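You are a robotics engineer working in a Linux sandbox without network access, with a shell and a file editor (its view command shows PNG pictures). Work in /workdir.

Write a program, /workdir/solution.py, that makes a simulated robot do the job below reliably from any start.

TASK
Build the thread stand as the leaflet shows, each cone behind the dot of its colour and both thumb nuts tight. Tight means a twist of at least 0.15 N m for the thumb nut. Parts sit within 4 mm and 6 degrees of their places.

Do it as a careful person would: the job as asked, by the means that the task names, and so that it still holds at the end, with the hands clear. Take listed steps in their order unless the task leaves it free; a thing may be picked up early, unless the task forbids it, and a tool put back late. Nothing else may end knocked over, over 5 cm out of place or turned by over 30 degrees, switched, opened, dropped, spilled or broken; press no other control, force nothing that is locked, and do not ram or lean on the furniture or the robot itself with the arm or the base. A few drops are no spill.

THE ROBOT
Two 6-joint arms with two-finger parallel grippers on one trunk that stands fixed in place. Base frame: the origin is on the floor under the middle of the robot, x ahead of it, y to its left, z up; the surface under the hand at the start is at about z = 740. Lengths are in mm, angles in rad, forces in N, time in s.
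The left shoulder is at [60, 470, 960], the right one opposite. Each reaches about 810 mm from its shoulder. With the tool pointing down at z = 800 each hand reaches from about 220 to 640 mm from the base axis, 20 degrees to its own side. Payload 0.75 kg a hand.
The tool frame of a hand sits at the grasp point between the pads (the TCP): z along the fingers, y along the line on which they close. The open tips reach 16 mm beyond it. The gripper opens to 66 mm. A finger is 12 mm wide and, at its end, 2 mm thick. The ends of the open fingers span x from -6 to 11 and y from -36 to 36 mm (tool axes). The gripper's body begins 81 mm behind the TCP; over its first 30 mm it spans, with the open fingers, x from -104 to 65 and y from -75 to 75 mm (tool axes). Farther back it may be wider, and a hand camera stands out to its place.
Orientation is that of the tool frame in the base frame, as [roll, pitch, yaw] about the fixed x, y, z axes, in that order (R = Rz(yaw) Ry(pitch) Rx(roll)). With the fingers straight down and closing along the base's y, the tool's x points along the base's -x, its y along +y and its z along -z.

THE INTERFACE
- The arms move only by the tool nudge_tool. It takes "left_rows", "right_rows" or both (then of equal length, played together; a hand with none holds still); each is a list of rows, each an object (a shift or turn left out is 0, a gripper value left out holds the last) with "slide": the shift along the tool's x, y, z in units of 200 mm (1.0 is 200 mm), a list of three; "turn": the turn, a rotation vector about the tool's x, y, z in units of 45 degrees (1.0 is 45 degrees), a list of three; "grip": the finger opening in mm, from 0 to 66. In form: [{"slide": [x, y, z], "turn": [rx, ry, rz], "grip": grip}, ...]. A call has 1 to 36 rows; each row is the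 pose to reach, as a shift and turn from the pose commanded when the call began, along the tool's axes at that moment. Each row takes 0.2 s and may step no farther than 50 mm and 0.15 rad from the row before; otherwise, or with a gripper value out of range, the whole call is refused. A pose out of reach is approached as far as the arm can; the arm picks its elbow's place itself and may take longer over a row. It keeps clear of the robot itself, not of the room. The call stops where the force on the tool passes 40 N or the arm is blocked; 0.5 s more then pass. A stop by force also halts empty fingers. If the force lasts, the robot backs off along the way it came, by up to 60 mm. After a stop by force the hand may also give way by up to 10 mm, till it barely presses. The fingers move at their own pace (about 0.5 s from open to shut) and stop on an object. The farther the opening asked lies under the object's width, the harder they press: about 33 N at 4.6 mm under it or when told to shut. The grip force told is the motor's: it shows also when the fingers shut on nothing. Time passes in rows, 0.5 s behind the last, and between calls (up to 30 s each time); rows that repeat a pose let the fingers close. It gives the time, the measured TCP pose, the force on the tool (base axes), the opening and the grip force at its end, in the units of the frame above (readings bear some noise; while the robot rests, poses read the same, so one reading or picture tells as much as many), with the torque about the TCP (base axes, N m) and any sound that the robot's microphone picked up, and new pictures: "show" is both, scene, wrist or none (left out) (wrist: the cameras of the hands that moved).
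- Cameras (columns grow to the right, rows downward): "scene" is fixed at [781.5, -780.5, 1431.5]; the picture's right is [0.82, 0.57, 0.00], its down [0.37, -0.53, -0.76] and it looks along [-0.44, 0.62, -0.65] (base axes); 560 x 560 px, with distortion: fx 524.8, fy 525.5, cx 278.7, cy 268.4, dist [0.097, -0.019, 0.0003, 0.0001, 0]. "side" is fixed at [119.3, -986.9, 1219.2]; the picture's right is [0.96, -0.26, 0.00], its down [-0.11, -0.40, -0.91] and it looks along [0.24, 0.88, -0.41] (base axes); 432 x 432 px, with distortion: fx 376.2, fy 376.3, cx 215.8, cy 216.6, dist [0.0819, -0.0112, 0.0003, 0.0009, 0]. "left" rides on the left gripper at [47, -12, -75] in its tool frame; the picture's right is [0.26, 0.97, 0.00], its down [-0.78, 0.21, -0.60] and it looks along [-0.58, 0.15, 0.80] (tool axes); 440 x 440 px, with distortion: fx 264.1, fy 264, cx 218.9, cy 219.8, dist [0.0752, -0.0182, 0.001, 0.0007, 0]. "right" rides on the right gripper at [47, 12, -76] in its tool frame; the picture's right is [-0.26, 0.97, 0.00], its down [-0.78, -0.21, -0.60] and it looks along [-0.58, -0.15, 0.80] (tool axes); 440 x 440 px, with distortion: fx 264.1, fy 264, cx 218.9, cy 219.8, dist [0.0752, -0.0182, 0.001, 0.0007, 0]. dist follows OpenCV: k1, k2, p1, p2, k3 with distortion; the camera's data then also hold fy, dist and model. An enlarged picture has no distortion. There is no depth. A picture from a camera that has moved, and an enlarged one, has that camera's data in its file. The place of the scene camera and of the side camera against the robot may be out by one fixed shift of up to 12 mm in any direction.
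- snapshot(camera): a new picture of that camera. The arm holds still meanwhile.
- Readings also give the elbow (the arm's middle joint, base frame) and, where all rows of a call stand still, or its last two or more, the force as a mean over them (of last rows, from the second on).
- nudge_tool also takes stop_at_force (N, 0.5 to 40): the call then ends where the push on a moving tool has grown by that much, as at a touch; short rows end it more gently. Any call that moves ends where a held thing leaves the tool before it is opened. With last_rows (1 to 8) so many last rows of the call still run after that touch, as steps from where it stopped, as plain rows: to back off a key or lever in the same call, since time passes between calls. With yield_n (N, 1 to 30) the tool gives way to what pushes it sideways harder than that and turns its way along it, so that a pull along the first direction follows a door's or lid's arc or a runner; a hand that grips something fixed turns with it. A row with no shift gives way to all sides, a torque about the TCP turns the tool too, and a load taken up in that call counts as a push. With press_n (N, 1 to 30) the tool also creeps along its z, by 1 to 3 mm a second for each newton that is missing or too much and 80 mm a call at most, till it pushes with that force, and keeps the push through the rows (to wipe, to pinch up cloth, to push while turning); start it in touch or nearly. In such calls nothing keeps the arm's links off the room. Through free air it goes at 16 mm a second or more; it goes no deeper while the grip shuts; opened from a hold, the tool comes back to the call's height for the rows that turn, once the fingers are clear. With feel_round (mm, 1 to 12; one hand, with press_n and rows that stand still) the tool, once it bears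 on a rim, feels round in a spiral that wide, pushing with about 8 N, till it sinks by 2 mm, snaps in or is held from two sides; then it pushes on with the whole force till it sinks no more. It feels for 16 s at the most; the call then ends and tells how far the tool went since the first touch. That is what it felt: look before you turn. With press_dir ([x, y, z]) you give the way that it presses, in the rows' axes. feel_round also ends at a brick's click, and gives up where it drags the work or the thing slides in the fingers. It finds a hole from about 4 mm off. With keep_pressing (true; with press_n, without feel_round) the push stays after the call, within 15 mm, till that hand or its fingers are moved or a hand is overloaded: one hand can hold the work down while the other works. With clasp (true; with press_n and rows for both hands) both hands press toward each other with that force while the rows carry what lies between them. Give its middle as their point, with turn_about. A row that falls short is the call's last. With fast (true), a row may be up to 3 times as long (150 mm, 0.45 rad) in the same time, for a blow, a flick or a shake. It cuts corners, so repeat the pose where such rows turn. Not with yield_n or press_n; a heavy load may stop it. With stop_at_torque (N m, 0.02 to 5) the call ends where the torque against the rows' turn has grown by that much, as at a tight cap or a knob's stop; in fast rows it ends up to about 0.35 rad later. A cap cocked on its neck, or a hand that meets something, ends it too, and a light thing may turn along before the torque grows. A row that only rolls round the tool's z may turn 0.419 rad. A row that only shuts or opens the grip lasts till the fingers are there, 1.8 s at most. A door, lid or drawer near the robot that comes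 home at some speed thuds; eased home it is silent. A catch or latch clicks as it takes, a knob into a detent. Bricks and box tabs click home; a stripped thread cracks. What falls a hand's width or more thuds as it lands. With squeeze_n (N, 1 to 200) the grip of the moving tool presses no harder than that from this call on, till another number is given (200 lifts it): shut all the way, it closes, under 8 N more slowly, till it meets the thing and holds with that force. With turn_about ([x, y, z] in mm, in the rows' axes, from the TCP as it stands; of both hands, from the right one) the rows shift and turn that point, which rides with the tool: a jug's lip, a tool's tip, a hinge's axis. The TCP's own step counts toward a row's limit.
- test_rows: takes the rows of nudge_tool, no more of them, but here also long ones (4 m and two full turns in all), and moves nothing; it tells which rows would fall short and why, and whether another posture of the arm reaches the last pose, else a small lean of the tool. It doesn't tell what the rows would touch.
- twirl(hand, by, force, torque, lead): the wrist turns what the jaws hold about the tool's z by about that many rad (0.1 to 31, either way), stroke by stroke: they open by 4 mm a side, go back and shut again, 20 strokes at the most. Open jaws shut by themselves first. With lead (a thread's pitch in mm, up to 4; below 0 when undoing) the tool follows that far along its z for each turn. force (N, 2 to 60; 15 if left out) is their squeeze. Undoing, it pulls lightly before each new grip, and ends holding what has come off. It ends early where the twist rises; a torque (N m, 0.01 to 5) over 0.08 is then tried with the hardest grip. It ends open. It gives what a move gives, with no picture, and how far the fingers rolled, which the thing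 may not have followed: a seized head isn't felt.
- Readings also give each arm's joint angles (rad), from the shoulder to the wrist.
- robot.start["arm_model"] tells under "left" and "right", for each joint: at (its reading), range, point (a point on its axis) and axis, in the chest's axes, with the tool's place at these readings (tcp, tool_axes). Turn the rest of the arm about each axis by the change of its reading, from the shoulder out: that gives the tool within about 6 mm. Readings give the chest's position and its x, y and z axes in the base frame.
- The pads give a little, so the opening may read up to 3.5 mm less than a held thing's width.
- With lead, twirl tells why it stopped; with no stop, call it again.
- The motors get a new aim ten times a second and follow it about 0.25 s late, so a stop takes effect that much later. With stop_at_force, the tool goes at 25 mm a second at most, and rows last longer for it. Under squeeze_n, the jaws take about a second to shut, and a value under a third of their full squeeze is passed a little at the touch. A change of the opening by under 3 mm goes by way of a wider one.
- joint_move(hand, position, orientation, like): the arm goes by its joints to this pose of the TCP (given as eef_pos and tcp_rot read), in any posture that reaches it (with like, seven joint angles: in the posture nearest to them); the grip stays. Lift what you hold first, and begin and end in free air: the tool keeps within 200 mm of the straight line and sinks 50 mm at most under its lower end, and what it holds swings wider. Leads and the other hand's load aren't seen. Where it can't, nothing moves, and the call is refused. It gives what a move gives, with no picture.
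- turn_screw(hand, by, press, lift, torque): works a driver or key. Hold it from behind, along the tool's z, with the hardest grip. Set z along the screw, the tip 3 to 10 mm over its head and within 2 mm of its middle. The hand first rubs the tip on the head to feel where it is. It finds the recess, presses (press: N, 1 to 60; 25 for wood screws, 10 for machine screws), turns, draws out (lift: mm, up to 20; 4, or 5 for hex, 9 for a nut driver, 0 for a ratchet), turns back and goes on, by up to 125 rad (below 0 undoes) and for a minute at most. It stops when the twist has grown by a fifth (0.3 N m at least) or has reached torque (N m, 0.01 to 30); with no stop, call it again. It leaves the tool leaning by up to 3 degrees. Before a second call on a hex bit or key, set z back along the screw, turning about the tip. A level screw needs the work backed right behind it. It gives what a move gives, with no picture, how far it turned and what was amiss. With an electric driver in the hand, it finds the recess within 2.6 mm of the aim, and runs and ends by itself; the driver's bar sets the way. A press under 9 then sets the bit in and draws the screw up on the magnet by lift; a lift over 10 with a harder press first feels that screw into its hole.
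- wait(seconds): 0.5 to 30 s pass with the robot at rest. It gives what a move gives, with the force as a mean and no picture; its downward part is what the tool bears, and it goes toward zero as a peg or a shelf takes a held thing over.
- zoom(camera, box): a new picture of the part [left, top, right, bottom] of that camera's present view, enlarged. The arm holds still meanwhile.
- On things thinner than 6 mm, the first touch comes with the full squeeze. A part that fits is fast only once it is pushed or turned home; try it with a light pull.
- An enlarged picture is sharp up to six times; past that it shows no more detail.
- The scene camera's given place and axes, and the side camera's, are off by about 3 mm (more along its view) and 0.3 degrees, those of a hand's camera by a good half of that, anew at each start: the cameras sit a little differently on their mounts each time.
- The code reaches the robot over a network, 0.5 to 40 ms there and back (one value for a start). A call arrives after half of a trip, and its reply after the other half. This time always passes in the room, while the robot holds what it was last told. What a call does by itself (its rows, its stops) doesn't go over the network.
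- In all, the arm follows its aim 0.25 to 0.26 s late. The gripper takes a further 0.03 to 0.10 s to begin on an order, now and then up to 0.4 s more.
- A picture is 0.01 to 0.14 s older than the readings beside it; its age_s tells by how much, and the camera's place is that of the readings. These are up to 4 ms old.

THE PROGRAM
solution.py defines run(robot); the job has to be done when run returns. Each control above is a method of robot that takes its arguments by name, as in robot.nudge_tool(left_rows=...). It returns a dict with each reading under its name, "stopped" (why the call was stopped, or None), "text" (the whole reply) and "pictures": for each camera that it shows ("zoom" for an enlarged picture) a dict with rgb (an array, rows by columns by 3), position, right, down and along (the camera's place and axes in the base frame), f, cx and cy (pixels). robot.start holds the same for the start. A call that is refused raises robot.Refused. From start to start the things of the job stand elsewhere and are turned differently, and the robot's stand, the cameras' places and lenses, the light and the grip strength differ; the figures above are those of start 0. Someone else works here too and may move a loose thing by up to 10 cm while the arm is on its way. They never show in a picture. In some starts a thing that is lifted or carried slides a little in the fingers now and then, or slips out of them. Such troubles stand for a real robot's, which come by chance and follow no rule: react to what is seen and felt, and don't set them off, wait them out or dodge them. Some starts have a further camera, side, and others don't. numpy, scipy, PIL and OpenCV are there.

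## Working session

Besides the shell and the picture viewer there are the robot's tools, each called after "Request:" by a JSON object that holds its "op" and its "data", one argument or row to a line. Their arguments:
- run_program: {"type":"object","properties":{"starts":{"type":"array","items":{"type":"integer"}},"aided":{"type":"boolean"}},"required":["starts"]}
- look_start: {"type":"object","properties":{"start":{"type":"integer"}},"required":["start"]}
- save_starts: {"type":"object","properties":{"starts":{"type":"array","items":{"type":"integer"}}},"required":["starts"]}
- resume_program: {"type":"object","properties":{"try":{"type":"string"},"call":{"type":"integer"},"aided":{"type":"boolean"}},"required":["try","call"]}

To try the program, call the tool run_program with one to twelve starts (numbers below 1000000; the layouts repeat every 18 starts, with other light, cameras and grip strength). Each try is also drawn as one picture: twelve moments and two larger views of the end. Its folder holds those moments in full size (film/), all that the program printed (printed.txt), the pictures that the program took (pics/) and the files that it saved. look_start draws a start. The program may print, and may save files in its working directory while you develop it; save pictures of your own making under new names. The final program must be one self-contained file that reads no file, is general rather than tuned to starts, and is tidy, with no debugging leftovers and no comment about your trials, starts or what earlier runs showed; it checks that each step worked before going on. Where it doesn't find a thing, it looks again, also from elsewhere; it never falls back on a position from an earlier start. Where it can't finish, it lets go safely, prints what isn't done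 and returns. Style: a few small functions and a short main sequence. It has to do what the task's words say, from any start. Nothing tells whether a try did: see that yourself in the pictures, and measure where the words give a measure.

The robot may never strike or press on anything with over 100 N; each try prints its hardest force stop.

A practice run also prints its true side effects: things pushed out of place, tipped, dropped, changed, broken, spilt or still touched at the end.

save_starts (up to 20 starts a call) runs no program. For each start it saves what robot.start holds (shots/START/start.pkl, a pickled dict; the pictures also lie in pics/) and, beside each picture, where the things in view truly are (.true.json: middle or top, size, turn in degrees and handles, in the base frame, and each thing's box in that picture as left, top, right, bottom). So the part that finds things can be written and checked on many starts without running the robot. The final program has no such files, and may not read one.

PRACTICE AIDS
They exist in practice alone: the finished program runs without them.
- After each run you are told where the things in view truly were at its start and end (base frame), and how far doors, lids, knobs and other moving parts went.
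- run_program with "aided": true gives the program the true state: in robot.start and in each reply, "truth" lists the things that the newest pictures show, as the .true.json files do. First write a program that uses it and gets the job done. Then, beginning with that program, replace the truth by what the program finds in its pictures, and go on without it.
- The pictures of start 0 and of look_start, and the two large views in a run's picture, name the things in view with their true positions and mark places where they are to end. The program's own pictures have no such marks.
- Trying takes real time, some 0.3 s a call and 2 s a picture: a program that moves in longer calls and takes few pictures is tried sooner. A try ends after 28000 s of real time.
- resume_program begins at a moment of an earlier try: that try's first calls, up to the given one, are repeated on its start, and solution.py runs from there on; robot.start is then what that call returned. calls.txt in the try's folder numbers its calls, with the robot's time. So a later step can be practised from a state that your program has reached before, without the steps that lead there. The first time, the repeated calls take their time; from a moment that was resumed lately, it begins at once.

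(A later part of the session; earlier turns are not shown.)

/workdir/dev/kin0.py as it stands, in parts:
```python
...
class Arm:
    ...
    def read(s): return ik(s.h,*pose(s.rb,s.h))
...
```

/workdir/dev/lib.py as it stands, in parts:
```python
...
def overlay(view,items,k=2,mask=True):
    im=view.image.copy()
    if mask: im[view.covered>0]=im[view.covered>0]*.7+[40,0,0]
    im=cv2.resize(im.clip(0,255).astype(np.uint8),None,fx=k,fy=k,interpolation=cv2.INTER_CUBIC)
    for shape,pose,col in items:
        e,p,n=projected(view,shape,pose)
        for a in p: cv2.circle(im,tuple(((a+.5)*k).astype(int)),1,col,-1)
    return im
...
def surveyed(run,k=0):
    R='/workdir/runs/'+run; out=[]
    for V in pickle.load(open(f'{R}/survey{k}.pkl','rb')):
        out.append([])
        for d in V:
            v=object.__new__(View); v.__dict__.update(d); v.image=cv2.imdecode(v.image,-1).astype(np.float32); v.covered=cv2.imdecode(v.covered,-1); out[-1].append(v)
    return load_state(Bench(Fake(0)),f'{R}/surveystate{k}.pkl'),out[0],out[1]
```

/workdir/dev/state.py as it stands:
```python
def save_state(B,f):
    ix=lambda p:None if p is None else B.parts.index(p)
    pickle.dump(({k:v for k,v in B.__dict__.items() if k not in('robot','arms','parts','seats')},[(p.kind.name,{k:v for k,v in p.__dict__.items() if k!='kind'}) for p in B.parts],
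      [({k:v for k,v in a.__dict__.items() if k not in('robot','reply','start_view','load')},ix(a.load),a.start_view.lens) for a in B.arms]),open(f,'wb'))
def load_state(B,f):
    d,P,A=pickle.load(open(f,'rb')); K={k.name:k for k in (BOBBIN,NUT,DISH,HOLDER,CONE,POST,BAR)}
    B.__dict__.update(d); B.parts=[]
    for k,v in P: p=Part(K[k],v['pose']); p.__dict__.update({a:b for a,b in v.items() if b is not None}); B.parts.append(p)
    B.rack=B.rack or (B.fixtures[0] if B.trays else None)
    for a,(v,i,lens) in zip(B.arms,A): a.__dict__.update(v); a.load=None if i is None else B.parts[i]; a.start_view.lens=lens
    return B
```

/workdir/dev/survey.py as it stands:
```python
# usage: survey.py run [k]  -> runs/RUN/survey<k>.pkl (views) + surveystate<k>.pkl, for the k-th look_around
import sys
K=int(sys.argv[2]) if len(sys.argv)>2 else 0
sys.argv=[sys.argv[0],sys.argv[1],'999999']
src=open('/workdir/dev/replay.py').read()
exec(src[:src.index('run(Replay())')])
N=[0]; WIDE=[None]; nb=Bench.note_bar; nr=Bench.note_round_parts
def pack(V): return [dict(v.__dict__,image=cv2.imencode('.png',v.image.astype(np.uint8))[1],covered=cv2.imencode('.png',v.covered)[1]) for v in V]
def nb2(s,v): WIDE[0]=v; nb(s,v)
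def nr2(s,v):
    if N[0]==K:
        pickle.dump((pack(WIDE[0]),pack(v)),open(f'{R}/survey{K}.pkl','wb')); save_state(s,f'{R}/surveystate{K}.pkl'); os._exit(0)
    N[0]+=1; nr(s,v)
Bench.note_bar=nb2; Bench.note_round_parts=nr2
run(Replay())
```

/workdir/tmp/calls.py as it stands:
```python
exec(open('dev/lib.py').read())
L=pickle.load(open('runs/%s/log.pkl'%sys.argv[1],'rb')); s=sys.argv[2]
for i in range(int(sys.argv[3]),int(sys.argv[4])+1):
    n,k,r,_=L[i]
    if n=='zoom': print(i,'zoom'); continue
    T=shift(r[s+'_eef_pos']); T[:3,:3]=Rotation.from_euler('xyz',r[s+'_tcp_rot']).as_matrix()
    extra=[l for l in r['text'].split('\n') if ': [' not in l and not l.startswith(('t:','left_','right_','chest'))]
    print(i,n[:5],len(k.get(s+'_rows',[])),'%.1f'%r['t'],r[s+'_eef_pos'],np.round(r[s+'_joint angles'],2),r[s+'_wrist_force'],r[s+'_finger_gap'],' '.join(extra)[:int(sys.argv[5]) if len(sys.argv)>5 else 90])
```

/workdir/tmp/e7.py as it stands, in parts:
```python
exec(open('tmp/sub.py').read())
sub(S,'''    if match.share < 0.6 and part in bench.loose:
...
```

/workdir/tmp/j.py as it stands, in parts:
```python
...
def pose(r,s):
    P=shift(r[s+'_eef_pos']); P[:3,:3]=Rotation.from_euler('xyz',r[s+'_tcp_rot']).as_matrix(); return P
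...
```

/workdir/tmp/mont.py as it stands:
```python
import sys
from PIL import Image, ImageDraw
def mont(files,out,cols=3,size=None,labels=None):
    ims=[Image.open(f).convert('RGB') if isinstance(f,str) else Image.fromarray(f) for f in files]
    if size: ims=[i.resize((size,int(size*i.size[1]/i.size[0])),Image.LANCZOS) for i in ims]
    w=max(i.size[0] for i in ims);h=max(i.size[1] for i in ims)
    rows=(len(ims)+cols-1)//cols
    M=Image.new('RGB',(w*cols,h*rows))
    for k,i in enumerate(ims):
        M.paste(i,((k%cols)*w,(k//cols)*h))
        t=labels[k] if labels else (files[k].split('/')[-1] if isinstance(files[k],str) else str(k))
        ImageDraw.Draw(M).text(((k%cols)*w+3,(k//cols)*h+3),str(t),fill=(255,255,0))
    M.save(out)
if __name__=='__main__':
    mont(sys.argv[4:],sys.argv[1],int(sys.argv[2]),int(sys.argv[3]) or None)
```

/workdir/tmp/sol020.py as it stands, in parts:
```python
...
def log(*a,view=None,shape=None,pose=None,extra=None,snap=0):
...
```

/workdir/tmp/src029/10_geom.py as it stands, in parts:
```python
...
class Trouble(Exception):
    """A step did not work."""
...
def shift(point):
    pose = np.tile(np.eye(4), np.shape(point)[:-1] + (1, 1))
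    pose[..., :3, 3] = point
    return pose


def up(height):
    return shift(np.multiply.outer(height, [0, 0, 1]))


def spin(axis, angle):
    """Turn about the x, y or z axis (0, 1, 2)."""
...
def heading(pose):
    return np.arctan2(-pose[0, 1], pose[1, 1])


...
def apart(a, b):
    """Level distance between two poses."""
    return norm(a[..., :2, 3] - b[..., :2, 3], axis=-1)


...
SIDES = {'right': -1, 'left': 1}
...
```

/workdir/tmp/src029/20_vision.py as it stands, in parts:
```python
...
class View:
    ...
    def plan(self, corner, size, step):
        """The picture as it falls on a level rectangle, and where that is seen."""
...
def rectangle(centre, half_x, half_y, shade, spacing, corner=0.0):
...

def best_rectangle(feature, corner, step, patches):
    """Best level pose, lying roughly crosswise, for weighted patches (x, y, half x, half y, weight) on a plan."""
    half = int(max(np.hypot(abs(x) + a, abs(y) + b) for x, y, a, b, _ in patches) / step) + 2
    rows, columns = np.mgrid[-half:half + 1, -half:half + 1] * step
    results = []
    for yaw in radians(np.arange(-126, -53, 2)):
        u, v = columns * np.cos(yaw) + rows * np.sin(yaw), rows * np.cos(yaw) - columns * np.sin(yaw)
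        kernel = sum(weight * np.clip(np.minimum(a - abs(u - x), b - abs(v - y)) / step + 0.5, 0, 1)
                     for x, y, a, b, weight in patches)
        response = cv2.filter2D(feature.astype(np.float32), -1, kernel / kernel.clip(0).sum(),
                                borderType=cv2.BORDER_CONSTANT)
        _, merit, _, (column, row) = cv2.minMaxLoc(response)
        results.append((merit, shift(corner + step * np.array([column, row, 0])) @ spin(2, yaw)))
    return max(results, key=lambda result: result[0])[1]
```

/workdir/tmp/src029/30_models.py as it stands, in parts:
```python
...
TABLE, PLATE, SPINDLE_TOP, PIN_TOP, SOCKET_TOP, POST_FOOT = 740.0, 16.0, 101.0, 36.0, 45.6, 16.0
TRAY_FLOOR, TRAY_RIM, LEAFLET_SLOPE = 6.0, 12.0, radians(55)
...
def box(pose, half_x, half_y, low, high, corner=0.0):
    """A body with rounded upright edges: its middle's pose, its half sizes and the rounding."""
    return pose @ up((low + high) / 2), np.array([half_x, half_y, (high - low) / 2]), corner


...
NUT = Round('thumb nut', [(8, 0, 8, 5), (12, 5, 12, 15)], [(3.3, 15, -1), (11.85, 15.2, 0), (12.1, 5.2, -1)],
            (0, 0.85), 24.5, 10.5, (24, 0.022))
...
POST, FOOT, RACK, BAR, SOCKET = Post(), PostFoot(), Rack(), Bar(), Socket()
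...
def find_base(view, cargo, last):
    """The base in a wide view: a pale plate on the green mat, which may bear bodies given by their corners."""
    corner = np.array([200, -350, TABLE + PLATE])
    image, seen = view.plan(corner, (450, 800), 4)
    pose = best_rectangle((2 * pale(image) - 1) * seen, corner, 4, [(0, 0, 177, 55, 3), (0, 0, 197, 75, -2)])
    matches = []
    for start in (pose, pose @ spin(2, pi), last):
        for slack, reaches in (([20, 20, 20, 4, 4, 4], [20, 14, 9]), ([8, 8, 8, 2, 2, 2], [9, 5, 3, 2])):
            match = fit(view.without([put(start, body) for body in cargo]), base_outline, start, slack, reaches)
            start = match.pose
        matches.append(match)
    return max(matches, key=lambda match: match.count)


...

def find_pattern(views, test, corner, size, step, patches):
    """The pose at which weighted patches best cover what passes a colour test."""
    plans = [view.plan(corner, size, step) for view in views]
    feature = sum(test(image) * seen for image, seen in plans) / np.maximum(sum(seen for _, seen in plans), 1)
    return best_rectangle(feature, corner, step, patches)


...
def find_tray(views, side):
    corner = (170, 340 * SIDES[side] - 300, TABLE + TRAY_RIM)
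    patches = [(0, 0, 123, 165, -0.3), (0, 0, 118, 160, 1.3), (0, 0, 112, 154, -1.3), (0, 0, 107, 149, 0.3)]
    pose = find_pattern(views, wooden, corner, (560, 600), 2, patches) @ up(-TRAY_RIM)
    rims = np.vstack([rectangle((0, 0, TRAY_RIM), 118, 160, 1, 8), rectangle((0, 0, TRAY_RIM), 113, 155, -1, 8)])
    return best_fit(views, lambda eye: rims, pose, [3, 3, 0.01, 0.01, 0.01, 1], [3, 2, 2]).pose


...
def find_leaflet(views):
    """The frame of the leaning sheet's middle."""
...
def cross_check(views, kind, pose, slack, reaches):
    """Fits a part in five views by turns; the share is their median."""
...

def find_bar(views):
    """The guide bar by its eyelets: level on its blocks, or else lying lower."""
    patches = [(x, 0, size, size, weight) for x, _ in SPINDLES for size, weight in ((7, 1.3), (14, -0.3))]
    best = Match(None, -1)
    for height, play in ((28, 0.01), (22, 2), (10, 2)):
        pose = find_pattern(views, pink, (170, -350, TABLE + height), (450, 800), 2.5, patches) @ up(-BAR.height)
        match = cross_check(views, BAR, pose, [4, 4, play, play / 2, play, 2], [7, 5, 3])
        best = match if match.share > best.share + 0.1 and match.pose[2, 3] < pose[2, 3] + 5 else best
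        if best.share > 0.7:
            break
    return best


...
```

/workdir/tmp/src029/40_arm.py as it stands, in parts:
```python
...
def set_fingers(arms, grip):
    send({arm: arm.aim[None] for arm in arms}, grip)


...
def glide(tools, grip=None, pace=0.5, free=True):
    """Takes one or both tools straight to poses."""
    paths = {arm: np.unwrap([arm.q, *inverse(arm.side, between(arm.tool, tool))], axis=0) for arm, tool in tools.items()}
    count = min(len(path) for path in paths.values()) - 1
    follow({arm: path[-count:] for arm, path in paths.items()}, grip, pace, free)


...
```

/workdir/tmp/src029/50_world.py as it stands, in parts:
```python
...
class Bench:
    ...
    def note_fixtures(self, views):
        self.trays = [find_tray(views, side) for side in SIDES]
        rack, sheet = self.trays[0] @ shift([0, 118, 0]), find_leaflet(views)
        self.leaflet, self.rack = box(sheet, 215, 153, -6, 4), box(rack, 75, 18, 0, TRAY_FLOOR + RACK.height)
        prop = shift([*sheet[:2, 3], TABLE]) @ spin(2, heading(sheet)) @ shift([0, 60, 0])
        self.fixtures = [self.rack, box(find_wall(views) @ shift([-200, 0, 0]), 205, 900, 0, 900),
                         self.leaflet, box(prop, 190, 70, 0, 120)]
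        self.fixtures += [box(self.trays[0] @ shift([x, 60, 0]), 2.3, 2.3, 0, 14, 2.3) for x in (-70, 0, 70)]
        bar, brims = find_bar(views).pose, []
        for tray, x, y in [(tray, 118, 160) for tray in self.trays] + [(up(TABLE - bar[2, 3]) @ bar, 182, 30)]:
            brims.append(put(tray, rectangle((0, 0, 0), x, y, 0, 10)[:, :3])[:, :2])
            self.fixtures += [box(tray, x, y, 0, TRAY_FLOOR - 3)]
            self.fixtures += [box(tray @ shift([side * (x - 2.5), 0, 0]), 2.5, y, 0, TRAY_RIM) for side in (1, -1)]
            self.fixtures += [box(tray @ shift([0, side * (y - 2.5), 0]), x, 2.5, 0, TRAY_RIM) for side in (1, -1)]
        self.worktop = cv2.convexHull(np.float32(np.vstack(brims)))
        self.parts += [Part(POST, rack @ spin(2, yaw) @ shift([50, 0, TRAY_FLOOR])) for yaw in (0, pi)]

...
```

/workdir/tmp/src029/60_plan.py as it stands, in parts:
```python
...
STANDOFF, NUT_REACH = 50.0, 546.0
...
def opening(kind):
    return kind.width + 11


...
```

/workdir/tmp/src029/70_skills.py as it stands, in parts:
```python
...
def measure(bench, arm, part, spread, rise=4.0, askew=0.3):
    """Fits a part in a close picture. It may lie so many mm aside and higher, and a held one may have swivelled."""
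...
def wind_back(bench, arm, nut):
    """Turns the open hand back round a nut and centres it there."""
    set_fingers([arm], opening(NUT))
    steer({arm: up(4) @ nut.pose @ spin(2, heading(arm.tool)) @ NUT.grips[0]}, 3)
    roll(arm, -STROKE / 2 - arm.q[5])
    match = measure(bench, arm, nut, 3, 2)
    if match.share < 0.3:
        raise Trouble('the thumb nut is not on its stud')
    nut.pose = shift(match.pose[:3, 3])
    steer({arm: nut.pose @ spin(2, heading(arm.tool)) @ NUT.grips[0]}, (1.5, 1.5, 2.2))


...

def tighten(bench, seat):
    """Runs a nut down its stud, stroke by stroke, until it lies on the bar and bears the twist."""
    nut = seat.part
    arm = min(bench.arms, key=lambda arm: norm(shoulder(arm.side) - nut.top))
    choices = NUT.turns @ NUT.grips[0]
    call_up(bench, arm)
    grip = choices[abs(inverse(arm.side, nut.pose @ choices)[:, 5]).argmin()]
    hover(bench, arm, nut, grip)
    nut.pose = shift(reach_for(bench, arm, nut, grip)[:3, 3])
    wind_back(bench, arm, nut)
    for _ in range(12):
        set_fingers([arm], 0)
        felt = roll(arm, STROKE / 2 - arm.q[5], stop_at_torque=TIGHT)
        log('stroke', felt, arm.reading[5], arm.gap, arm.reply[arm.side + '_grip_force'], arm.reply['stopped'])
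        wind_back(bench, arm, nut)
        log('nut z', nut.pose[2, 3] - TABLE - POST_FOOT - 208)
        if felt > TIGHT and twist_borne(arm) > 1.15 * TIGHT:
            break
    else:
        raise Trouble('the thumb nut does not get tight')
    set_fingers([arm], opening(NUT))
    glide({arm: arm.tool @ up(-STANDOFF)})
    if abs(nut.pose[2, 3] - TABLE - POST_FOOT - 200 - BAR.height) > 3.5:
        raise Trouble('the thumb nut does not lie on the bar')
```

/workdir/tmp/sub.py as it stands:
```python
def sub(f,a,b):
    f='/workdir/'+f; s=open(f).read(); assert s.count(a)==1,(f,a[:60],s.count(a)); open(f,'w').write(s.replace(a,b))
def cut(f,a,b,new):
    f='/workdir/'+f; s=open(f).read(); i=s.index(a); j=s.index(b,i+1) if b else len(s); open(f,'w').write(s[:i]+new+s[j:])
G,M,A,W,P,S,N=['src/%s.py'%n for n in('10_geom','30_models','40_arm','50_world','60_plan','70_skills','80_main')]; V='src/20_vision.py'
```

```bash
cd /workdir && grep -v ' steer ' runs/029_start95/out.txt | awk '$1>=148 && $1<=175 || $1>=276 && $1<=318' | cut -c1-150; echo; grep -h engage runs/029_start101/out.txt runs/029_start98/out.txt | cut -c1-100 | awk '{print}' | head -50
```

```text
148 106s base left 1.00 92 [-1.2 1.1 -0.4 0.3 0.2 -0. ]
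152 111s engage [-0.2 0.1 -9.7] -1.90 1.70 2.30
153 112s down 5.07 -9.50 11.00 10.80
154 112s measure bobbin left 0.54 41 [ 0.2 -0.1 -0.2] 0.57
155 112s swung 0.72 42 8.62
155 112s hold [ 0.7 0.3 19.1] [-0.7 0.1] 19.20
155 112s home -1.10 0.68
159 116s measure bobbin left 0.69 66 [ 0.5 0.1 -1.6] 1.05
168 130s drawn [-15. -15. 0.] [-1.2 9. 0.3] 19.50 21.50 -9.50
173 135s locate right 0.97 251
173 135s === seat dish [-109.5 11. 16. ]
175 141s measure dish right 1.00 135 [-0.3 -1.1 1.8] 0.37
277 258s measure dish right 0.88 77 [ 0. -0. -0.] 0.21
277 258s hold [-3.1 -0.2 21.2] [19.7 0.2] 16.30
279 263s measure dish right 0.56 49 [-0. -0.2 -0.1] 0.42
280 263s swung 0.58 47 3.62
280 263s hold [-3.3 -0.2 21.2] [19.7 0.3] 16.30
281 263s base right 1.00 68 [ 0.3 0. 0.3 0.5 -0.1 -0.1]
286 268s engage [ 1. 1.6 -3. ] -6.00 -7.60 7.40
288 270s measure dish right 0.55 47 [-0.2 -0.6 0.1] 1.69
289 270s swung 0.58 45 1.79
289 270s hold [-3.8 -0.2 20.9] [21.4 0.3] 16.00
291 278s measure dish right 0.58 49 [-0. -0. 0.] 0.42
292 278s swung 0.60 47 0.35
292 278s hold [-3.8 -0.2 20.9] [21.4 0.3] 16.00
293 278s base right 0.98 41 [-1.9 0.4 0.4 1.8 -0.1 -0.1]
297 283s engage [ 0.6 1. -3.7] -2.60 -3.20 9.80
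299 284s measure dish right 0.56 48 [-0.1 -0. 0. ] 0.51
300 284s swung 0.65 50 0.54
300 284s hold [-3.9 -0.2 20.8] [21.8 0.1] 16.00
302 286s measure dish right 0.58 49 [ 0. -0. -0.] 0.23
303 286s swung 0.61 48 0.81
303 286s hold [-3.9 -0.2 20.8] [21.9 0.1] 16.00
304 286s base right 0.97 38 [-1.3 -0.4 2.5 0.6 0.4 0.1]
307 290s engage [ 0.4 0.3 -9.5] 1.80 2.40 4.50
308 291s down 1.39 1.70 2.70 4.00
309 292s down 0.97 1.50 2.90 3.90
310 294s down 5.24 -18.40 -25.00 9.20
311 294s measure dish right 0.59 50 [-0.1 -0.1 0.1] 0.06
312 294s swung 0.68 54 2.64
312 294s hold [-4. -0.1 20.7] [22. 0.1] 16.00
312 294s home -0.67 0.54
316 298s measure dish right 0.58 68 [-0.1 -0.3 -0.4] 0.22
316 298s === seat dish [109.5 11. 16. ]
316 298s direct 7.20 right 0.00
318 304s measure dish right 0.99 132 [-0.5 -2. 0.9] 0.22

160 124s engage [-0.5 -1.1 -9.9] -2.20 -2.10 3.80
202 167s engage [ 0. -0.3 -10. ] 1.70 -1.90 4.40
229 196s engage [ -0.3 -0.7 -11.5] 4.00 6.60 2.80
264 234s engage [ 0.4 -0.1 -9.4] 0.90 2.10 4.20
294 267s engage [ -0.3 -0.1 -13.4] 3.70 4.70 3.50
327 300s engage [ -0.4 -1.3 -10.1] 3.30 -5.20 5.50
350 322s engage [ 0. -0.1 -9.2] 2.10 -2.40 4.90
375 347s engage [ 0.5 -0.1 -10.4] 1.50 -1.50 4.90
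407 379s engage [-0.2 -0.1 -7.5] 1.10 -2.60 3.80
538 464s engage [ 0.6 3. -13.6] 0.80 -1.70 3.90
566 493s engage [ -0.9 0.7 -10.7] 1.90 -2.30 4.10
593 518s engage [ 0.1 -1.1 -6.9] 1.40 -2.00 3.30
618 542s engage [ 0.2 0.4 -9.4] 2.50 -1.30 3.50
668 596s engage [ 5.5 -1.9 -3.4] 5.50 -2.70 11.90
683 608s engage [ 4.5 -2.2 -2.3] 1.90 -2.00 11.30
695 617s engage [ 7.4 -4.5 -2.3] 4.20 -4.10 13.90
707 625s engage [ 1.5 -1.1 -7.2] 1.40 -0.90 5.80
740 654s engage [ -0.1 1.7 -12.3] 0.60 1.80 4.00
776 691s engage [-0.1 -0.9 -8.2] 0.50 0.90 2.90
780 695s engage [ 1.3 2.5 -10.5] 2.60 1.60 4.10
828 769s engage [ 1.1 -1.9 -6.5] 5.20 -4.10 13.50
942 920s engage [ 0.3 0.3 -5.2] 10.00 11.50 5.90
153 116s engage [-0.5 -0.1 -9.9] -3.40 -1.50 4.70
195 160s engage [ -0.2 -0.4 -10.7] 1.80 -1.60 3.80
223 190s engage [ 0.2 -0.4 -12. ] 0.90 2.60 4.20
252 221s engage [ -0.3 -0.2 -10.8] -8.60 -9.00 -0.50
302 274s engage [ 1. 0.5 -9.3] 3.10 2.40 4.30
344 321s engage [-0.2 -0.1 -9.7] 1.40 1.30 4.50
373 351s engage [ -0.4 0.3 -12. ] -3.70 5.60 2.60
417 397s engage [ 0.5 0.2 -9.7] 1.30 -1.30 3.70
446 426s engage [ 0.4 0.2 -9.4] 2.20 -1.20 4.40
473 458s engage [-0.5 -0.5 -4.4] 17.00 -21.80 -0.70
614 552s engage [ -1.2 0.2 -12.7] 2.90 -2.30 3.80
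639 578s engage [ -0.4 1.4 -13.8] -0.90 1.00 3.00
668 608s engage [ 2. -1.2 -7.7] 2.00 -1.10 3.40
719 662s engage [ 7. -4.2 -0.9] 1.20 -1.20 8.60
735 675s engage [ 1.7 -1. -9.6] 2.00 -1.10 3.00
771 705s engage [ 1. 0.5 -9.7] -1.50 -0.70 1.60
811 744s engage [ 1.2 0.1 -8.5] 2.20 0.40 4.10
815 748s engage [ 2.4 2.2 -11.2] 1.90 0.80 5.10
867 822s engage [ 0.1 0.2 -5.2] 15.10 -12.00 6.20
975 973s engage [ 0. 0. -5.5] 14.70 11.10 6.40
```

```bash
cd /workdir && grep -v ' steer ' runs/029_start92/out.txt | awk '$1>=790' | cut -c1-130 | grep -v -e ' hold ' | tail -75; grep -h "square post" runs/02[5689]*/printed.txt | head -2; ls runs/029_start92 | grep -v -e '^m0' -e '^v0'
```

```text
790 819s measure thumb nut left 0.61 109 [ 0. -0.6 -0.2] 1.75
791 821s nut z 0.06
794 824s proof -0.00 0.09 -2.66 23.80
795 825s proof -0.00 0.22 -2.65 23.80
796 826s proof -0.00 0.22 -2.63 23.80
797 827s proof -0.00 0.22 -2.60 23.80
798 828s proof -0.00 0.21 -2.57 23.80
799 830s proof -0.00 0.20 -2.55 24.10
800 831s proof -0.00 0.16 -2.52 24.10
801 832s proof -0.00 0.23 -2.49 23.80
802 833s proof -0.00 0.17 -2.47 23.80
803 834s proof -0.00 0.18 -2.44 23.80
804 835s proof -0.00 0.14 -2.41 23.80
805 836s proof -0.00 0.14 -2.39 23.80
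806 838s proof -0.00 0.12 -2.36 23.50
807 839s proof -0.00 0.06 -2.34 23.50
809 841s === seat thumb nut [160. 11. 230.]
809 841s direct 4.56 right 10.00
812 847s measure thumb nut right 0.75 136 [-2. 1.4 -2.3] 0.68
814 849s measure thumb nut right 0.72 131 [-0.7 -0.1 1.3] 0.53
818 853s gap 23.80
819 853s measure thumb nut right 0.70 94 [-0.1 0.7 0.3] 0.47
821 855s measure thumb nut right 0.76 104 [ 0.1 -0. -0.1] 0.45
823 858s measure thumb nut right 0.76 104 [-0.4 -0.2 0.2] 1.78
824 858s base right 0.96 93 [ 0.7 -0.6 0. 0.6 -0. 0.2]
826 860s measure stud right 0.89 34 [ 0.1 0.4 -0.2] 0.42
834 869s engage [ 2.7 1.5 -6.1] 6.50 4.60 13.30
835 870s down 5.72 6.50 5.00 13.30
836 870s measure thumb nut right 0.72 100 [-0.2 -0.1 -0.2] 1.09
836 870s home -0.39 2.83
840 874s measure thumb nut right 0.75 136 [-0.2 1. -0. ] 0.37
842 875s measure thumb nut right 0.57 100 [-0. 1.6 0.7] 0.99
843 875s measure thumb nut right 0.59 103 [0.3 1.6 1.2] 5.20
845 879s measure thumb nut right 0.58 103 [-0.2 -0.3 -0.6] 0.46
846 879s measure thumb nut right 0.58 102 [-0.2 -0.3 -0.7] 0.25
852 887s measure thumb nut right 0.66 118 [ 0.6 -0.2 -0.5] 1.37
855 893s stroke 0.02 2.80 23.80 24.60 None
859 899s measure thumb nut right 0.68 123 [ 0.2 -1.5 -1.1] 1.55
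860 901s nut z 4.54
862 906s stroke 0.06 2.79 23.80 24.10 None
866 911s measure thumb nut right 0.68 122 [-0.3 -0.3 -0.7] 1.71
867 913s nut z 3.83
869 918s stroke 0.01 2.80 23.20 24.20 None
873 924s measure thumb nut right 0.63 112 [ 0.1 -0.3 -1. ] 1.75
874 925s nut z 2.80
876 930s stroke 0.01 2.79 23.80 24.20 None
880 936s measure thumb nut right 0.61 110 [ 0.3 -0.2 -0.6] 1.65
881 937s nut z 2.17
883 942s stroke 0.05 2.79 23.80 24.10 None
887 948s measure thumb nut right 0.66 119 [-0. -0.1 -0.9] 1.92
888 949s nut z 1.28
890 954s stroke 0.03 2.79 23.20 23.40 None
894 960s measure thumb nut right 0.63 113 [-0. -0.1 -0.7] 1.91
895 961s nut z 0.55
898 966s stroke inf 2.12 23.20 23.90 None
902 972s measure thumb nut right 0.63 112 [-0.3 0.5 -0.8] 1.76
903 974s nut z -0.22
906 977s proof 0.07 -0.00 -2.68 23.50
907 978s proof 0.07 0.13 -2.66 23.50
908 979s proof 0.07 0.17 -2.64 23.50
909 980s proof 0.07 0.19 -2.62 23.20
910 981s proof 0.07 0.16 -2.59 23.20
911 982s proof 0.07 0.17 -2.57 23.20
912 984s proof 0.07 0.24 -2.55 23.20
913 985s proof 0.07 0.28 -2.52 23.20
914 986s proof 0.07 0.27 -2.51 23.50
915 987s proof 0.07 0.32 -2.48 23.50
931 1004s END @
calls.txt
film
film.png
log.pkl
out.txt
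pics
printed.txt
solution.py
t0931.jpg
```

```bash
cd /workdir && awk '$1>=655 && $1<=712' runs/029_start101/out.txt | cut -c1-130
```

```text
656 586s measure post left 0.74 110 [ 0.2 1. -1.6] 0.62
656 586s hold [ 21.8 4.1 190.6] [-7.4 -1.2] 11.20
657 586s base left 1.00 20 [ 0.1 -0.6 -0.8 -0.2 0.1 -0.1]
659 588s measure socket left 0.64 93 [ 0.3 -0.4 -0.1] 0.79
660 588s measure foot left 0.88 38 [-0. -1.5 0.1] 1.56
661 589s steer [ 2.2 -1.3 0.9]
662 590s steer [-2.2 2.1 0.2]
663 591s steer [-1.2 1.3 -0.1]
664 592s steer [-0.7 0.7 -0.6]
665 593s steer [ 1.3 -1. 3. ]
666 594s steer [ 1.5 -0.7 1. ]
667 595s steer [ 0.7 -0.2 0.4]
668 596s engage [ 5.5 -1.9 -3.4] 5.50 -2.70 11.90
670 598s measure post left 0.83 126 [4.3 1.3 1.5] 1.84
670 598s hold [ 17.5 4.6 189.7] [-6. -1.3] 11.20
672 599s measure post left 0.82 121 [-2.6 0.1 -0.3] 0.71
672 599s hold [ 20.1 4.2 189.8] [-6.8 -1.2] 11.20
673 599s base left 1.00 23 [-0.2 -0.8 2.3 0.9 0.5 0.2]
675 600s measure socket left 0.74 109 [ 0.3 0.9 -0.1] 0.91
676 600s measure foot left 0.88 21 [-5. -0.7 -0. ] 1.09
677 602s steer [ 0.5 0.6 -1.7]
678 603s steer [-0.4 -1.3 -0.2]
679 604s steer [-0. 1. 1.3]
680 605s steer [-0.1 1.1 -1. ]
681 606s steer [ 0.9 -0.1 1.1]
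682 607s steer [ 0.3 -0.2 0.9]
683 608s engage [ 4.5 -2.2 -2.3] 1.90 -2.00 11.30
685 609s measure post left 0.83 125 [4.3 0.3 0.4] 1.36
685 609s hold [ 20.7 3.6 189.4] [-7. -1.] 11.20
687 610s measure post left 0.80 122 [-1.9 0. -0.1] 0.38
687 610s hold [ 22.6 3.3 189.3] [-7.5 -0.9] 11.20
688 610s base left 1.00 22 [-0.4 -0.4 1.5 0.6 0.3 0.2]
690 612s measure socket left 0.79 117 [ 0.1 0.9 -0.1] 0.92
691 612s measure foot left 0.86 36 [-5.2 -1.4 -0.1] 0.54
692 613s steer [ 0.7 -0.6 -0.7]
693 614s steer [-0.2 -0.9 -0.5]
694 615s steer [ 0.1 -0. 0.9]
695 617s engage [ 7.4 -4.5 -2.3] 4.20 -4.10 13.90
697 618s measure post left 0.77 125 [-1.8 1.8 0.4] 0.53
697 618s hold [ 29.4 2.5 187.9] [-9.4 -0.8] 11.20
699 619s measure post left 0.75 116 [4.3 1.1 0.6] 1.25
699 619s hold [ 25.3 4.1 188. ] [-8.2 -1.3] 11.20
700 619s base left 0.87 20 [-0. 0.6 -1.8 0.1 -0.2 0. ]
702 620s measure socket left 0.70 101 [ 0.1 1.1 -0.1] 1.03
703 620s measure foot left 0.67 29 [-7.9 -1. -0.1] 3.58
704 622s steer [0.4 0.5 0.5]
705 623s steer [0.8 0.4 0.7]
706 624s steer [-0.7 -0.1 0.5]
707 625s engage [ 1.5 -1.1 -7.2] 1.40 -0.90 5.80
708 627s down 7.14 1.70 -0.80 14.30
709 627s measure post left 0.79 97 [5.8 2.2 0.8] 2.43
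709 627s hold [ 27.4 5.3 187.1] [-8.8 -1.7] 11.20
709 627s home 1.72 10.33
```

```bash
cd /workdir && python3 tmp/calls.py 029_start92 right 894 932 | cut -c1-170
```

```text
894 zoom
895 nudge 2 960.9 [443.4, -102.3, 986.8] [ 0.76  0.65  0.    0.84  0.02  1.63 -2.79] [17.7, 16.1, 4.1] 35.4 
896 nudge 1 961.8 [443.2, -102.3, 986.7] [ 0.76  0.65  0.    0.85  0.02  1.63 -2.79] [17.0, 16.0, 4.3] 23.8 
897 nudge 16 965.7 [442.5, -101.5, 987.2] [0.76 0.65 0.   0.85 0.03 1.63 2.13] [6.6, 6.3, 4.3] 23.2 stopped in row 13 (right hand): the torque grew by the amount asked; t
898 joint 0 966.5 [440.7, -100.7, 989.1] [0.76 0.64 0.   0.84 0.03 1.64 2.12] [-14.3, -12.5, -16.9] 23.2 
899 nudge 1 967.7 [441.7, -101.6, 990.1] [0.76 0.64 0.   0.84 0.02 1.64 2.13] [5.3, 5.7, 0.4] 35.4 
900 nudge 2 968.6 [445.1, -102.4, 993.4] [0.75 0.67 0.   0.79 0.03 1.67 2.12] [-14.0, -12.7, -4.8] 35.4 
901 nudge 15 972.2 [445.9, -102.0, 994.1] [ 0.75  0.67  0.    0.78  0.03  1.68 -2.81] [-9.2, -8.0, -3.0] 35.4 
902 zoom
903 nudge 2 973.6 [444.4, -102.9, 987.8] [ 0.75  0.65  0.    0.83  0.02  1.64 -2.8 ] [10.6, 10.4, 0.8] 35.4 
904 nudge 3 974.7 [444.7, -102.8, 987.9] [ 0.75  0.65  0.    0.84  0.02  1.64 -2.7 ] [16.8, 14.4, 4.6] 35.4 
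905 nudge 1 975.6 [443.6, -102.5, 988.5] [ 0.76  0.65  0.    0.84  0.02  1.64 -2.7 ] [0.4, -0.2, 1.0] 23.5 
906 nudge 3 976.8 [442.5, -102.0, 988.6] [ 0.76  0.65  0.    0.84  0.02  1.64 -2.68] [3.9, 4.2, 0.1] 23.5 
907 nudge 3 977.9 [443.8, -102.1, 988.6] [ 0.76  0.65  0.    0.84  0.02  1.63 -2.66] [16.6, 13.9, 3.3] 23.5 
908 nudge 3 979.0 [443.5, -102.1, 988.7] [ 0.76  0.65  0.    0.84  0.02  1.64 -2.64] [3.4, 2.5, -0.1] 23.5 
909 nudge 3 980.2 [442.9, -101.8, 988.9] [ 0.76  0.65  0.    0.84  0.02  1.64 -2.62] [-6.0, -5.3, -4.8] 23.2 
910 nudge 3 981.3 [442.3, -101.4, 990.1] [ 0.76  0.65  0.    0.83  0.02  1.64 -2.59] [-5.9, -5.7, -3.7] 23.2 
911 nudge 3 982.5 [442.6, -101.3, 990.3] [ 0.76  0.65  0.    0.83  0.02  1.64 -2.57] [0.6, 1.1, -0.5] 23.2 
912 nudge 3 983.6 [442.6, -101.3, 990.4] [ 0.76  0.65  0.    0.83  0.02  1.64 -2.55] [0.5, 1.9, -5.7] 23.2 
913 nudge 3 984.7 [442.6, -101.3, 990.5] [ 0.76  0.65  0.    0.83  0.02  1.64 -2.52] [0.5, 0.6, -6.7] 23.2 
914 nudge 3 985.9 [442.6, -101.2, 990.5] [ 0.76  0.65  0.    0.83  0.02  1.64 -2.51] [5.8, 6.1, -1.9] 23.5 
915 nudge 3 987.0 [442.5, -101.2, 990.6] [ 0.76  0.65  0.    0.83  0.02  1.64 -2.48] [5.4, 6.8, -1.7] 23.5 
916 nudge 1 987.9 [443.3, -102.1, 990.5] [ 0.76  0.65  0.    0.83  0.02  1.64 -2.45] [4.0, 4.1, -1.4] 35.4 
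917 nudge 5 989.5 [443.4, -102.9, 1043.1] [ 0.76  0.71  0.    0.54  0.02  1.86 -2.45] [-15.0, -14.2, -7.6] 35.4 
918 joint 0 990.2 [443.6, -103.1, 1043.1] [ 0.76  0.72  0.    0.53  0.02  1.87 -2.45] [10.0, 9.4, 6.4] 35.4 
919 joint 0 991.0 [443.6, -103.1, 1042.8] [ 0.76  0.71  0.    0.53  0.02  1.87 -2.45] [11.9, 10.6, 5.8] 35.4 
920 nudge 1 991.9 [444.1, -102.2, 1037.0] [ 0.76  0.72  0.    0.55  0.02  1.85 -2.45] [18.9, 17.0, 6.4] 46.4 
921 nudge 1 992.9 [441.2, -105.1, 1068.3] [ 0.76  0.77  0.    0.34  0.02  2.   -2.45] [-9.3, -8.6, -4.8] 46.4 right hand out of reach, approached as far as the arm can: r
922 nudge 0 993.8 [441.3, -105.1, 1068.4] [ 0.76  0.77  0.    0.34  0.02  2.   -2.45] [-9.3, -7.2, -4.1] 46.4 
923 nudge 0 994.6 [441.3, -105.1, 1068.4] [ 0.76  0.77  0.    0.34  0.02  2.   -2.45] [-7.0, -6.8, -3.3] 46.4 
924 joint 0 995.5 [440.6, -106.2, 1060.4] [ 0.76  0.73  0.    0.44  0.02  1.94 -2.45] [18.7, 15.2, 7.4] 46.4 
925 joint 0 996.3 [440.6, -106.1, 1059.8] [ 0.76  0.73  0.    0.44  0.02  1.94 -2.45] [17.3, 15.4, 8.4] 46.4 
926 nudge 1 997.1 [440.4, -106.2, 1059.5] [ 0.76  0.72  0.    0.46  0.02  1.93 -2.45] [17.4, 17.1, 8.4] 57.4 
927 nudge 1 997.9 [436.3, -110.1, 1084.9] [ 0.76  0.74  0.    0.32  0.02  2.02 -2.45] [-9.2, -9.4, -5.4] 57.4 right hand out of reach, approached as far as the arm can: r
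928 nudge 0 998.9 [436.3, -110.0, 1085.0] [ 0.76  0.74  0.    0.32  0.02  2.02 -2.45] [-9.2, -8.3, -5.0] 57.4 
929 nudge 0 999.6 [436.3, -110.0, 1085.0] [ 0.76  0.75  0.    0.32  0.02  2.02 -2.45] [-9.6, -8.0, -5.1] 57.4 
930 nudge 14 1003.1 [273.0, -444.6, 1029.4] [ 0.09 -0.48  0.    2.13  0.03  1.48  0.1 ] [6.7, -0.3, 4.1] 57.4 
931 nudge 0 1004.3 [273.0, -444.6, 1029.2] [ 0.09 -0.48  0.    2.14  0.03  1.48  0.1 ] [6.3, 0.7, 4.0] 57.4 Traceback (most recent call last):
  File "/workdir/tmp/calls.py", line 4, in <module>
    n,k,r,_=L[i]
            ~^^^
IndexError: list index out of range
```

```bash
cd /workdir && export OPENBLAS_NUM_THREADS=1 && timeout 400 python3 dev/survey.py 029_start104 0 2>&1 | tail -3; cat > tmp/t60.py <<'E'
exec(open('dev/lib.py').read())
B,wide,close=surveyed('029_start104',0)
for t in B.trays: print(t[:3,3],np.degrees(heading(t)))
rims = np.vstack([rectangle((0, 0, TRAY_RIM), 118, 160, 1, 8), rectangle((0, 0, TRAY_RIM), 113, 155, -1, 8)])
ims=[overlay(v,[(lambda e:rims,B.trays[1],(255,0,255))],1) for v in wide[9:]]
cv2.imwrite('tmp/o.jpg',np.vstack([np.hstack(ims[2:5]),np.hstack(ims[5:8])])[:,:,::-1])
E
python3 tmp/t60.py
```

```text
[ 351.58 -319.22  740.  ] -90.36975764241052
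[357.25 356.86 740.  ] -97.42969269498437
```

View /workdir/tmp/o.jpg

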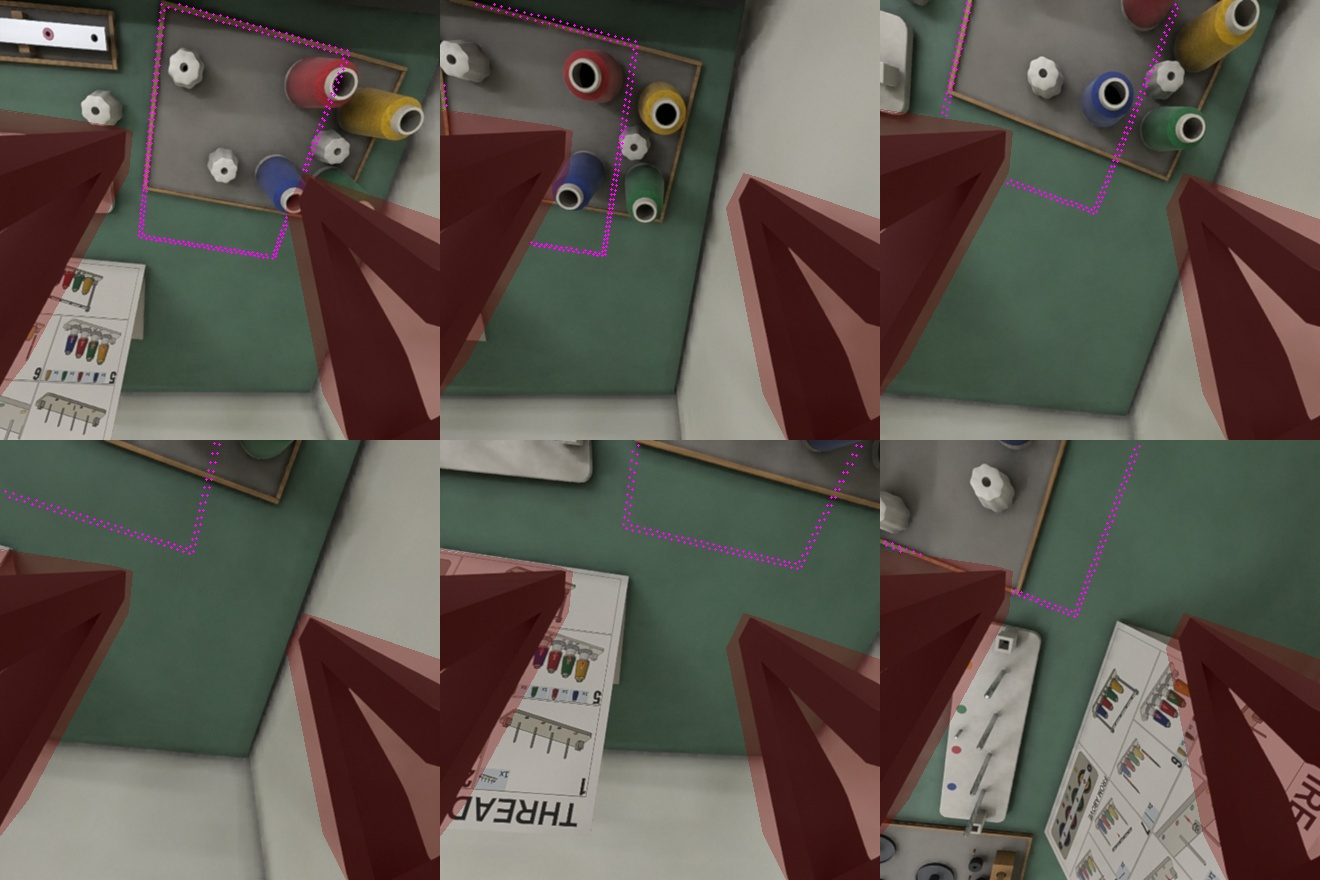

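```bash
cd /workdir && export OPENBLAS_NUM_THREADS=1 && cat > tmp/e1.py <<'E'
exec(open('tmp/sub.py').read())
sub(V,'''def best_rectangle(feature, corner, step, patches):
    """Best level pose, lying roughly crosswise, for weighted patches (x, y, half x, half y, weight) on a plan."""''','''def best_rectangle(feature, corner, step, patches, spread):
    """Best level pose for patches (x, y, half x, half y, weight) on a plan, within so many degrees of crosswise."""''')
sub(V,"radians(np.arange(-126, -53, 2))","radians(np.arange(-spread, spread + 1, 2) - 90)")
sub(M,"[(0, 0, 177, 55, 3), (0, 0, 197, 75, -2)])","[(0, 0, 177, 55, 3), (0, 0, 197, 75, -2)], 44)")
sub(M,"def find_pattern(views, test, corner, size, step, patches):","def find_pattern(views, test, corner, size, step, patches, spread=36):")
sub(M,"return best_rectangle(feature, corner, step, patches)","return best_rectangle(feature, corner, step, patches, spread)")
sub(M,"(560, 600), 2, patches) @","(560, 600), 2, patches, 90) @")
E
python3 tmp/e1.py; ls runs/*/survey0.pkl; cat > tmp/t61.py <<'E'
exec(open('dev/lib.py').read())
for f in sorted(glob.glob('runs/*/survey0.pkl')):
    r=f.split('/')[1]; B,wide,close=surveyed(r,0); t0=time.time()
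    T=[find_tray(wide,s) for s in SIDES]; t1=time.time()-t0
    racks=[t@spin(2,y)@shift([0,118,0]) for t in T for y in (0,pi)]
    sh=[cross_check(wide,RACK,k@shift([50,0,TRAY_FLOOR]),[2,2,.1,.1,.1,1],[5,3,2]).share for k in racks]
    print(r,[(round(float(apart(a,b))),round(np.degrees(heading(a)-heading(b)))) for a,b in zip(T,B.trays)],np.array(sh),round(t1,1),flush=True)
E
python3 tmp/t61.py
```

```text
runs/025_start23/survey0.pkl
runs/025_start25/survey0.pkl
runs/025_start28/survey0.pkl
runs/025_start32/survey0.pkl
runs/025_start34/survey0.pkl
runs/025_start35/survey0.pkl
runs/025_start36/survey0.pkl
runs/025_start38/survey0.pkl
runs/025_start39/survey0.pkl
runs/025_start40/survey0.pkl
runs/025_start42/survey0.pkl
runs/025_start44/survey0.pkl
runs/026_start45/survey0.pkl
runs/026_start47/survey0.pkl
runs/026_start48/survey0.pkl
runs/026_start49/survey0.pkl
runs/026_start51/survey0.pkl
runs/026_start54/survey0.pkl
runs/026_start55/survey0.pkl
runs/026_start59/survey0.pkl
runs/026_start60/survey0.pkl
runs/026_start62/survey0.pkl
runs/026_start64/survey0.pkl
runs/026_start70/survey0.pkl
runs/027_start12/survey0.pkl
runs/029_start104/survey0.pkl
025_start23 [(0, 0), (0, 0)] [0.94 0.   0.   0.  ] 1.3
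025_start25 [(0, 0), (0, 0)] [0.98 0.   0.   0.  ] 1.1
025_start28 [(0, 0), (0, 0)] [0.98 0.   0.   0.  ] 1.2
025_start32 [(0, 0), (57, 90)] [0.92 0.   0.   0.  ] 1.2
025_start34 [(0, 0), (0, 0)] [0.91 0.   0.   0.  ] 1.1
025_start35 [(0, 0), (0, 0)] [0.96 0.   0.   0.  ] 1.2
025_start36 [(0, 0), (0, 0)] [0.76 0.   0.   0.  ] 1.1
025_start38 [(0, 0), (0, 0)] [0.96 0.   0.   0.  ] 1.1
025_start39 [(0, 0), (0, 0)] [0.96 0.   0.   0.  ] 1.2
025_start40 [(0, 0), (0, 0)] [0.95 0.   0.   0.  ] 1.3
025_start42 [(0, 0), (0, 0)] [0.97 0.   0.   0.  ] 1.3
025_start44 [(0, 0), (0, 0)] [0.95 0.   0.   0.  ] 1.2
026_start45 [(0, 0), (0, 0)] [0.86 0.   0.   0.  ] 1.1
026_start47 [(0, 0), (0, 0)] [0.92 0.   0.   0.  ] 1.3
026_start48 [(0, 0), (0, 0)] [0.96 0.   0.   0.  ] 1.3
026_start49 [(0, 0), (0, 0)] [0.87 0.   0.   0.  ] 1.3
026_start51 [(0, 0), (0, 0)] [0.9 0.  0.  0. ] 1.2
026_start54 [(0, 0), (0, 0)] [0.87 0.   0.   0.  ] 1.3
026_start55 [(0, 0), (0, 0)] [0.95 0.   0.   0.  ] 1.2
026_start59 [(0, 0), (0, 0)] [0.96 0.   0.   0.  ] 1.3
026_start60 [(0, 0), (0, 0)] [0.96 0.   0.   0.  ] 1.3
026_start62 [(0, 0), (0, 0)] [0.96 0.   0.   0.  ] 1.2
026_start64 [(0, 0), (0, 0)] [0.97 0.   0.   0.  ] 1.5
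026_start70 [(0, 0), (0, 0)] [0.86 0.   0.   0.  ] 1.2
027_start12 [(0, 0), (0, 0)] [0.97 0.   0.   0.  ] 1.3
029_start104 [(0, 0), (59, 90)] [0.91 0.   0.   0.  ] 1.3
```

```bash
cd /workdir && cat > tmp/e2.py <<'E'
exec(open('tmp/sub.py').read())
sub(W,"rack, sheet = self.trays[0] @ shift([0, 118, 0]), find_leaflet(views)","rack, sheet = find_rack(views, self.trays), find_leaflet(views)")
sub(W,"box(self.trays[0] @ shift([x, 60, 0]), 2.3","box(rack @ shift([x, -58, 0]), 2.3")
sub(M,'''def find_bar(views):''','''def find_rack(views, trays):
    """The frame of the posts' rack, which is fixed at one end of a tray."""
    def share(rack):
        return cross_check(views, RACK, rack @ shift([50, 0, TRAY_FLOOR]), [2, 2, 0.1, 0.1, 0.1, 1], [5, 3, 2]).share

    return max((tray @ spin(2, yaw) @ shift([0, 118, 0]) for tray in trays for yaw in (0, pi)), key=share)


def find_bar(views):''')
sub(S,'''    set_fingers([arm], opening(NUT))
    glide({arm: arm.tool @ up(-STANDOFF)})
    if abs(nut.pose[2, 3] - TABLE - POST_FOOT - 200 - BAR.height) > 3.5:
        raise Trouble('the thumb nut does not lie on the bar')
''','''    leave_nut(bench, arm, nut)
''')
sub(S,'''def tighten(bench, seat):''','''def leave_nut(bench, arm, nut):
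    """Lets go of a tight nut; if the twisting has drawn its post up, pushes that down again."""
    for _ in range(3):
        set_fingers([arm], opening(NUT))
        rise = measure(bench, arm, nut, 3, 2).pose[2, 3] - (TABLE + POST_FOOT + 200 + BAR.height)
        log('rise', rise)
        if rise < 1.8:
            break
        set_fingers([arm], 0)
        glide({arm: up(-rise - 8) @ arm.tool}, pace=0.1, free=False)
        glide({arm: arm.tool}, free=False)
    set_fingers([arm], opening(NUT))
    glide({arm: arm.tool @ up(-STANDOFF)})
    if abs(rise) > 3.5:
        raise Trouble('the thumb nut does not lie on the bar')


def tighten(bench, seat):''')
E
python3 tmp/e2.py; grep -h TROUBLE runs/02[4-9]*/out.txt | sed -E 's/^[0-9]+ [0-9]+s TROUBLE //; s/row [0-9]+/row N/; s/; the commanded.*@/ @/' | cut -c1-150 | sort | uniq -c | sort -rn | head -50
```

```text
     14 no cone was found @persist>fit_on>fetch>choose
     11 the post is not where it was @persist>fit_on>fetch>hand_over>grasp>reach_for
     10 the post cannot be put there as it is held @persist>fit_on>carry
      7 row N steps farther than a row can; nothing moved @persist>tighten>wind_back>follow>send>f>call>_answer
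      6 the thumb nut is not on its stud @persist>tighten>wind_back
      6 the dish is not where it was @persist>fit_on>fetch>pick>grasp>reach_for>sight_grip
      6 stopped in row N (left hand): the held thing left the tool @persist>fit_on>sight_seat>carry>travel>follow>send
      5 the post is not in the fingers as it should be @persist>fit_on>fetch>hand_over>check_hold
      5 the guide bar does not go on @persist>fit_bar
      5 the dish is out of reach @persist>fit_on>fetch
      4 the post is not where it was @persist>fit_on>fetch>pick>grasp>reach_for
      4 the post does not go on @persist>fit_on
      4 the guide bar is not in the fingers as it should be @persist>fit_bar>check_hold
      4 the fingers missed the post @persist>fit_on>fetch>hand_over>grasp
      4 the cone is out of reach @persist>fit_on>fetch
      4 the bobbin is not in the fingers as it should be @persist>fit_on>sight_seat>check_hold
      3 the thumb nut is not where it was @persist>tighten>reach_for
      3 the thumb nut cannot be put there as it is held @persist>fit_on>carry
      3 the holder is out of reach @persist>fit_on>fetch>bring_closer
      3 the cone is not where it was @persist>fit_on>fetch>pick>grasp>reach_for>sight_grip
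      3 the bobbin does not go on @persist>fit_on
      2 there is no free way for the right arm @persist>recover>locate_base>travel
      2 the post does not sit in its place @persist>fit_on>leave
      2 the holder is not where it was @persist>fit_on>fetch>pick>grasp>reach_for>sight_grip
      2 the dish is not where it was @persist>fit_on>fetch>pick>pick>grasp>reach_for>sight_grip
      2 the dish is not in the fingers as it should be @persist>fit_on>sight_seat>check_hold
      2 the dish is not in the fingers as it should be @persist>fit_on>fetch>pick>grasp>check_hold
      2 the bobbin is not in the fingers as it should be @persist>fit_on>push_home>check_hold
      2 stopped in row N (left hand): the held thing left the tool @persist>fit_on>fetch>pick>pick>glide>follow>send
      2 stopped in row N (left hand): the force on the tool passed its limit at 40 N (the readings are from after the stop) @persist>fit_on>fetch>pick>glide>f
      1 there is no free way for the left arm @persist>fit_on>sight_seat>carry>travel
      1 the thumb nut sticks above the bar @persist>tighten
      1 the post has been moved @persist>fit_on>fetch>hand_over>grasp>reach_for
      1 the post does not sit in its place @persist>fit_on
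      1 the post does not keep still @persist>fit_on>fetch>hand_over>pick>grasp>reach_for
      1 the fingers missed the dish @persist>fit_on>fetch>pick>grasp
      1 the cone is not where it was @persist>fit_on>fetch>pick>pick>grasp>reach_for>sight_grip
      1 the bobbin is not where it was @persist>fit_on>fetch>pick>pick>grasp>reach_for>sight_grip
      1 the bobbin is not where it was @persist>fit_on>fetch>pick>grasp>reach_for>sight_grip
      1 stopped in row N (right hand): the held thing left the tool @persist>fit_on>sight_seat>carry>travel>follow>send
      1 stopped in row N (right hand): the force on the tool passed its limit at 40 N (the readings are from after the stop) @persist>fit_on>push_home>glide>f
      1 stopped in row N (right hand): the force on the tool passed its limit at 40 N (the readings are from after the stop) @persist>fit_on>fetch>set_down>lo
      1 stopped in row N (right hand): the force on the tool passed its limit at 40 N (the readings are from after the stop) @persist>fit_on>fetch>pick>grasp>
      1 stopped in row N (left hand): the held thing left the tool @persist>fit_on>fetch>pick>glide>follow>send
      1 stopped in row N (left hand): the held thing left the tool @persist>fit_bar>lift_bar>glide>follow>send
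      1 a part has slipped out of the fingers @persist>fit_on>fetch>pick>pick>check_hold
      1 a part has slipped out of the fingers @persist>fit_on>fetch>pick>check_hold
      1 a part has slipped out of the fingers @persist>fit_bar>lift_bar>pick>pick>check_hold
```

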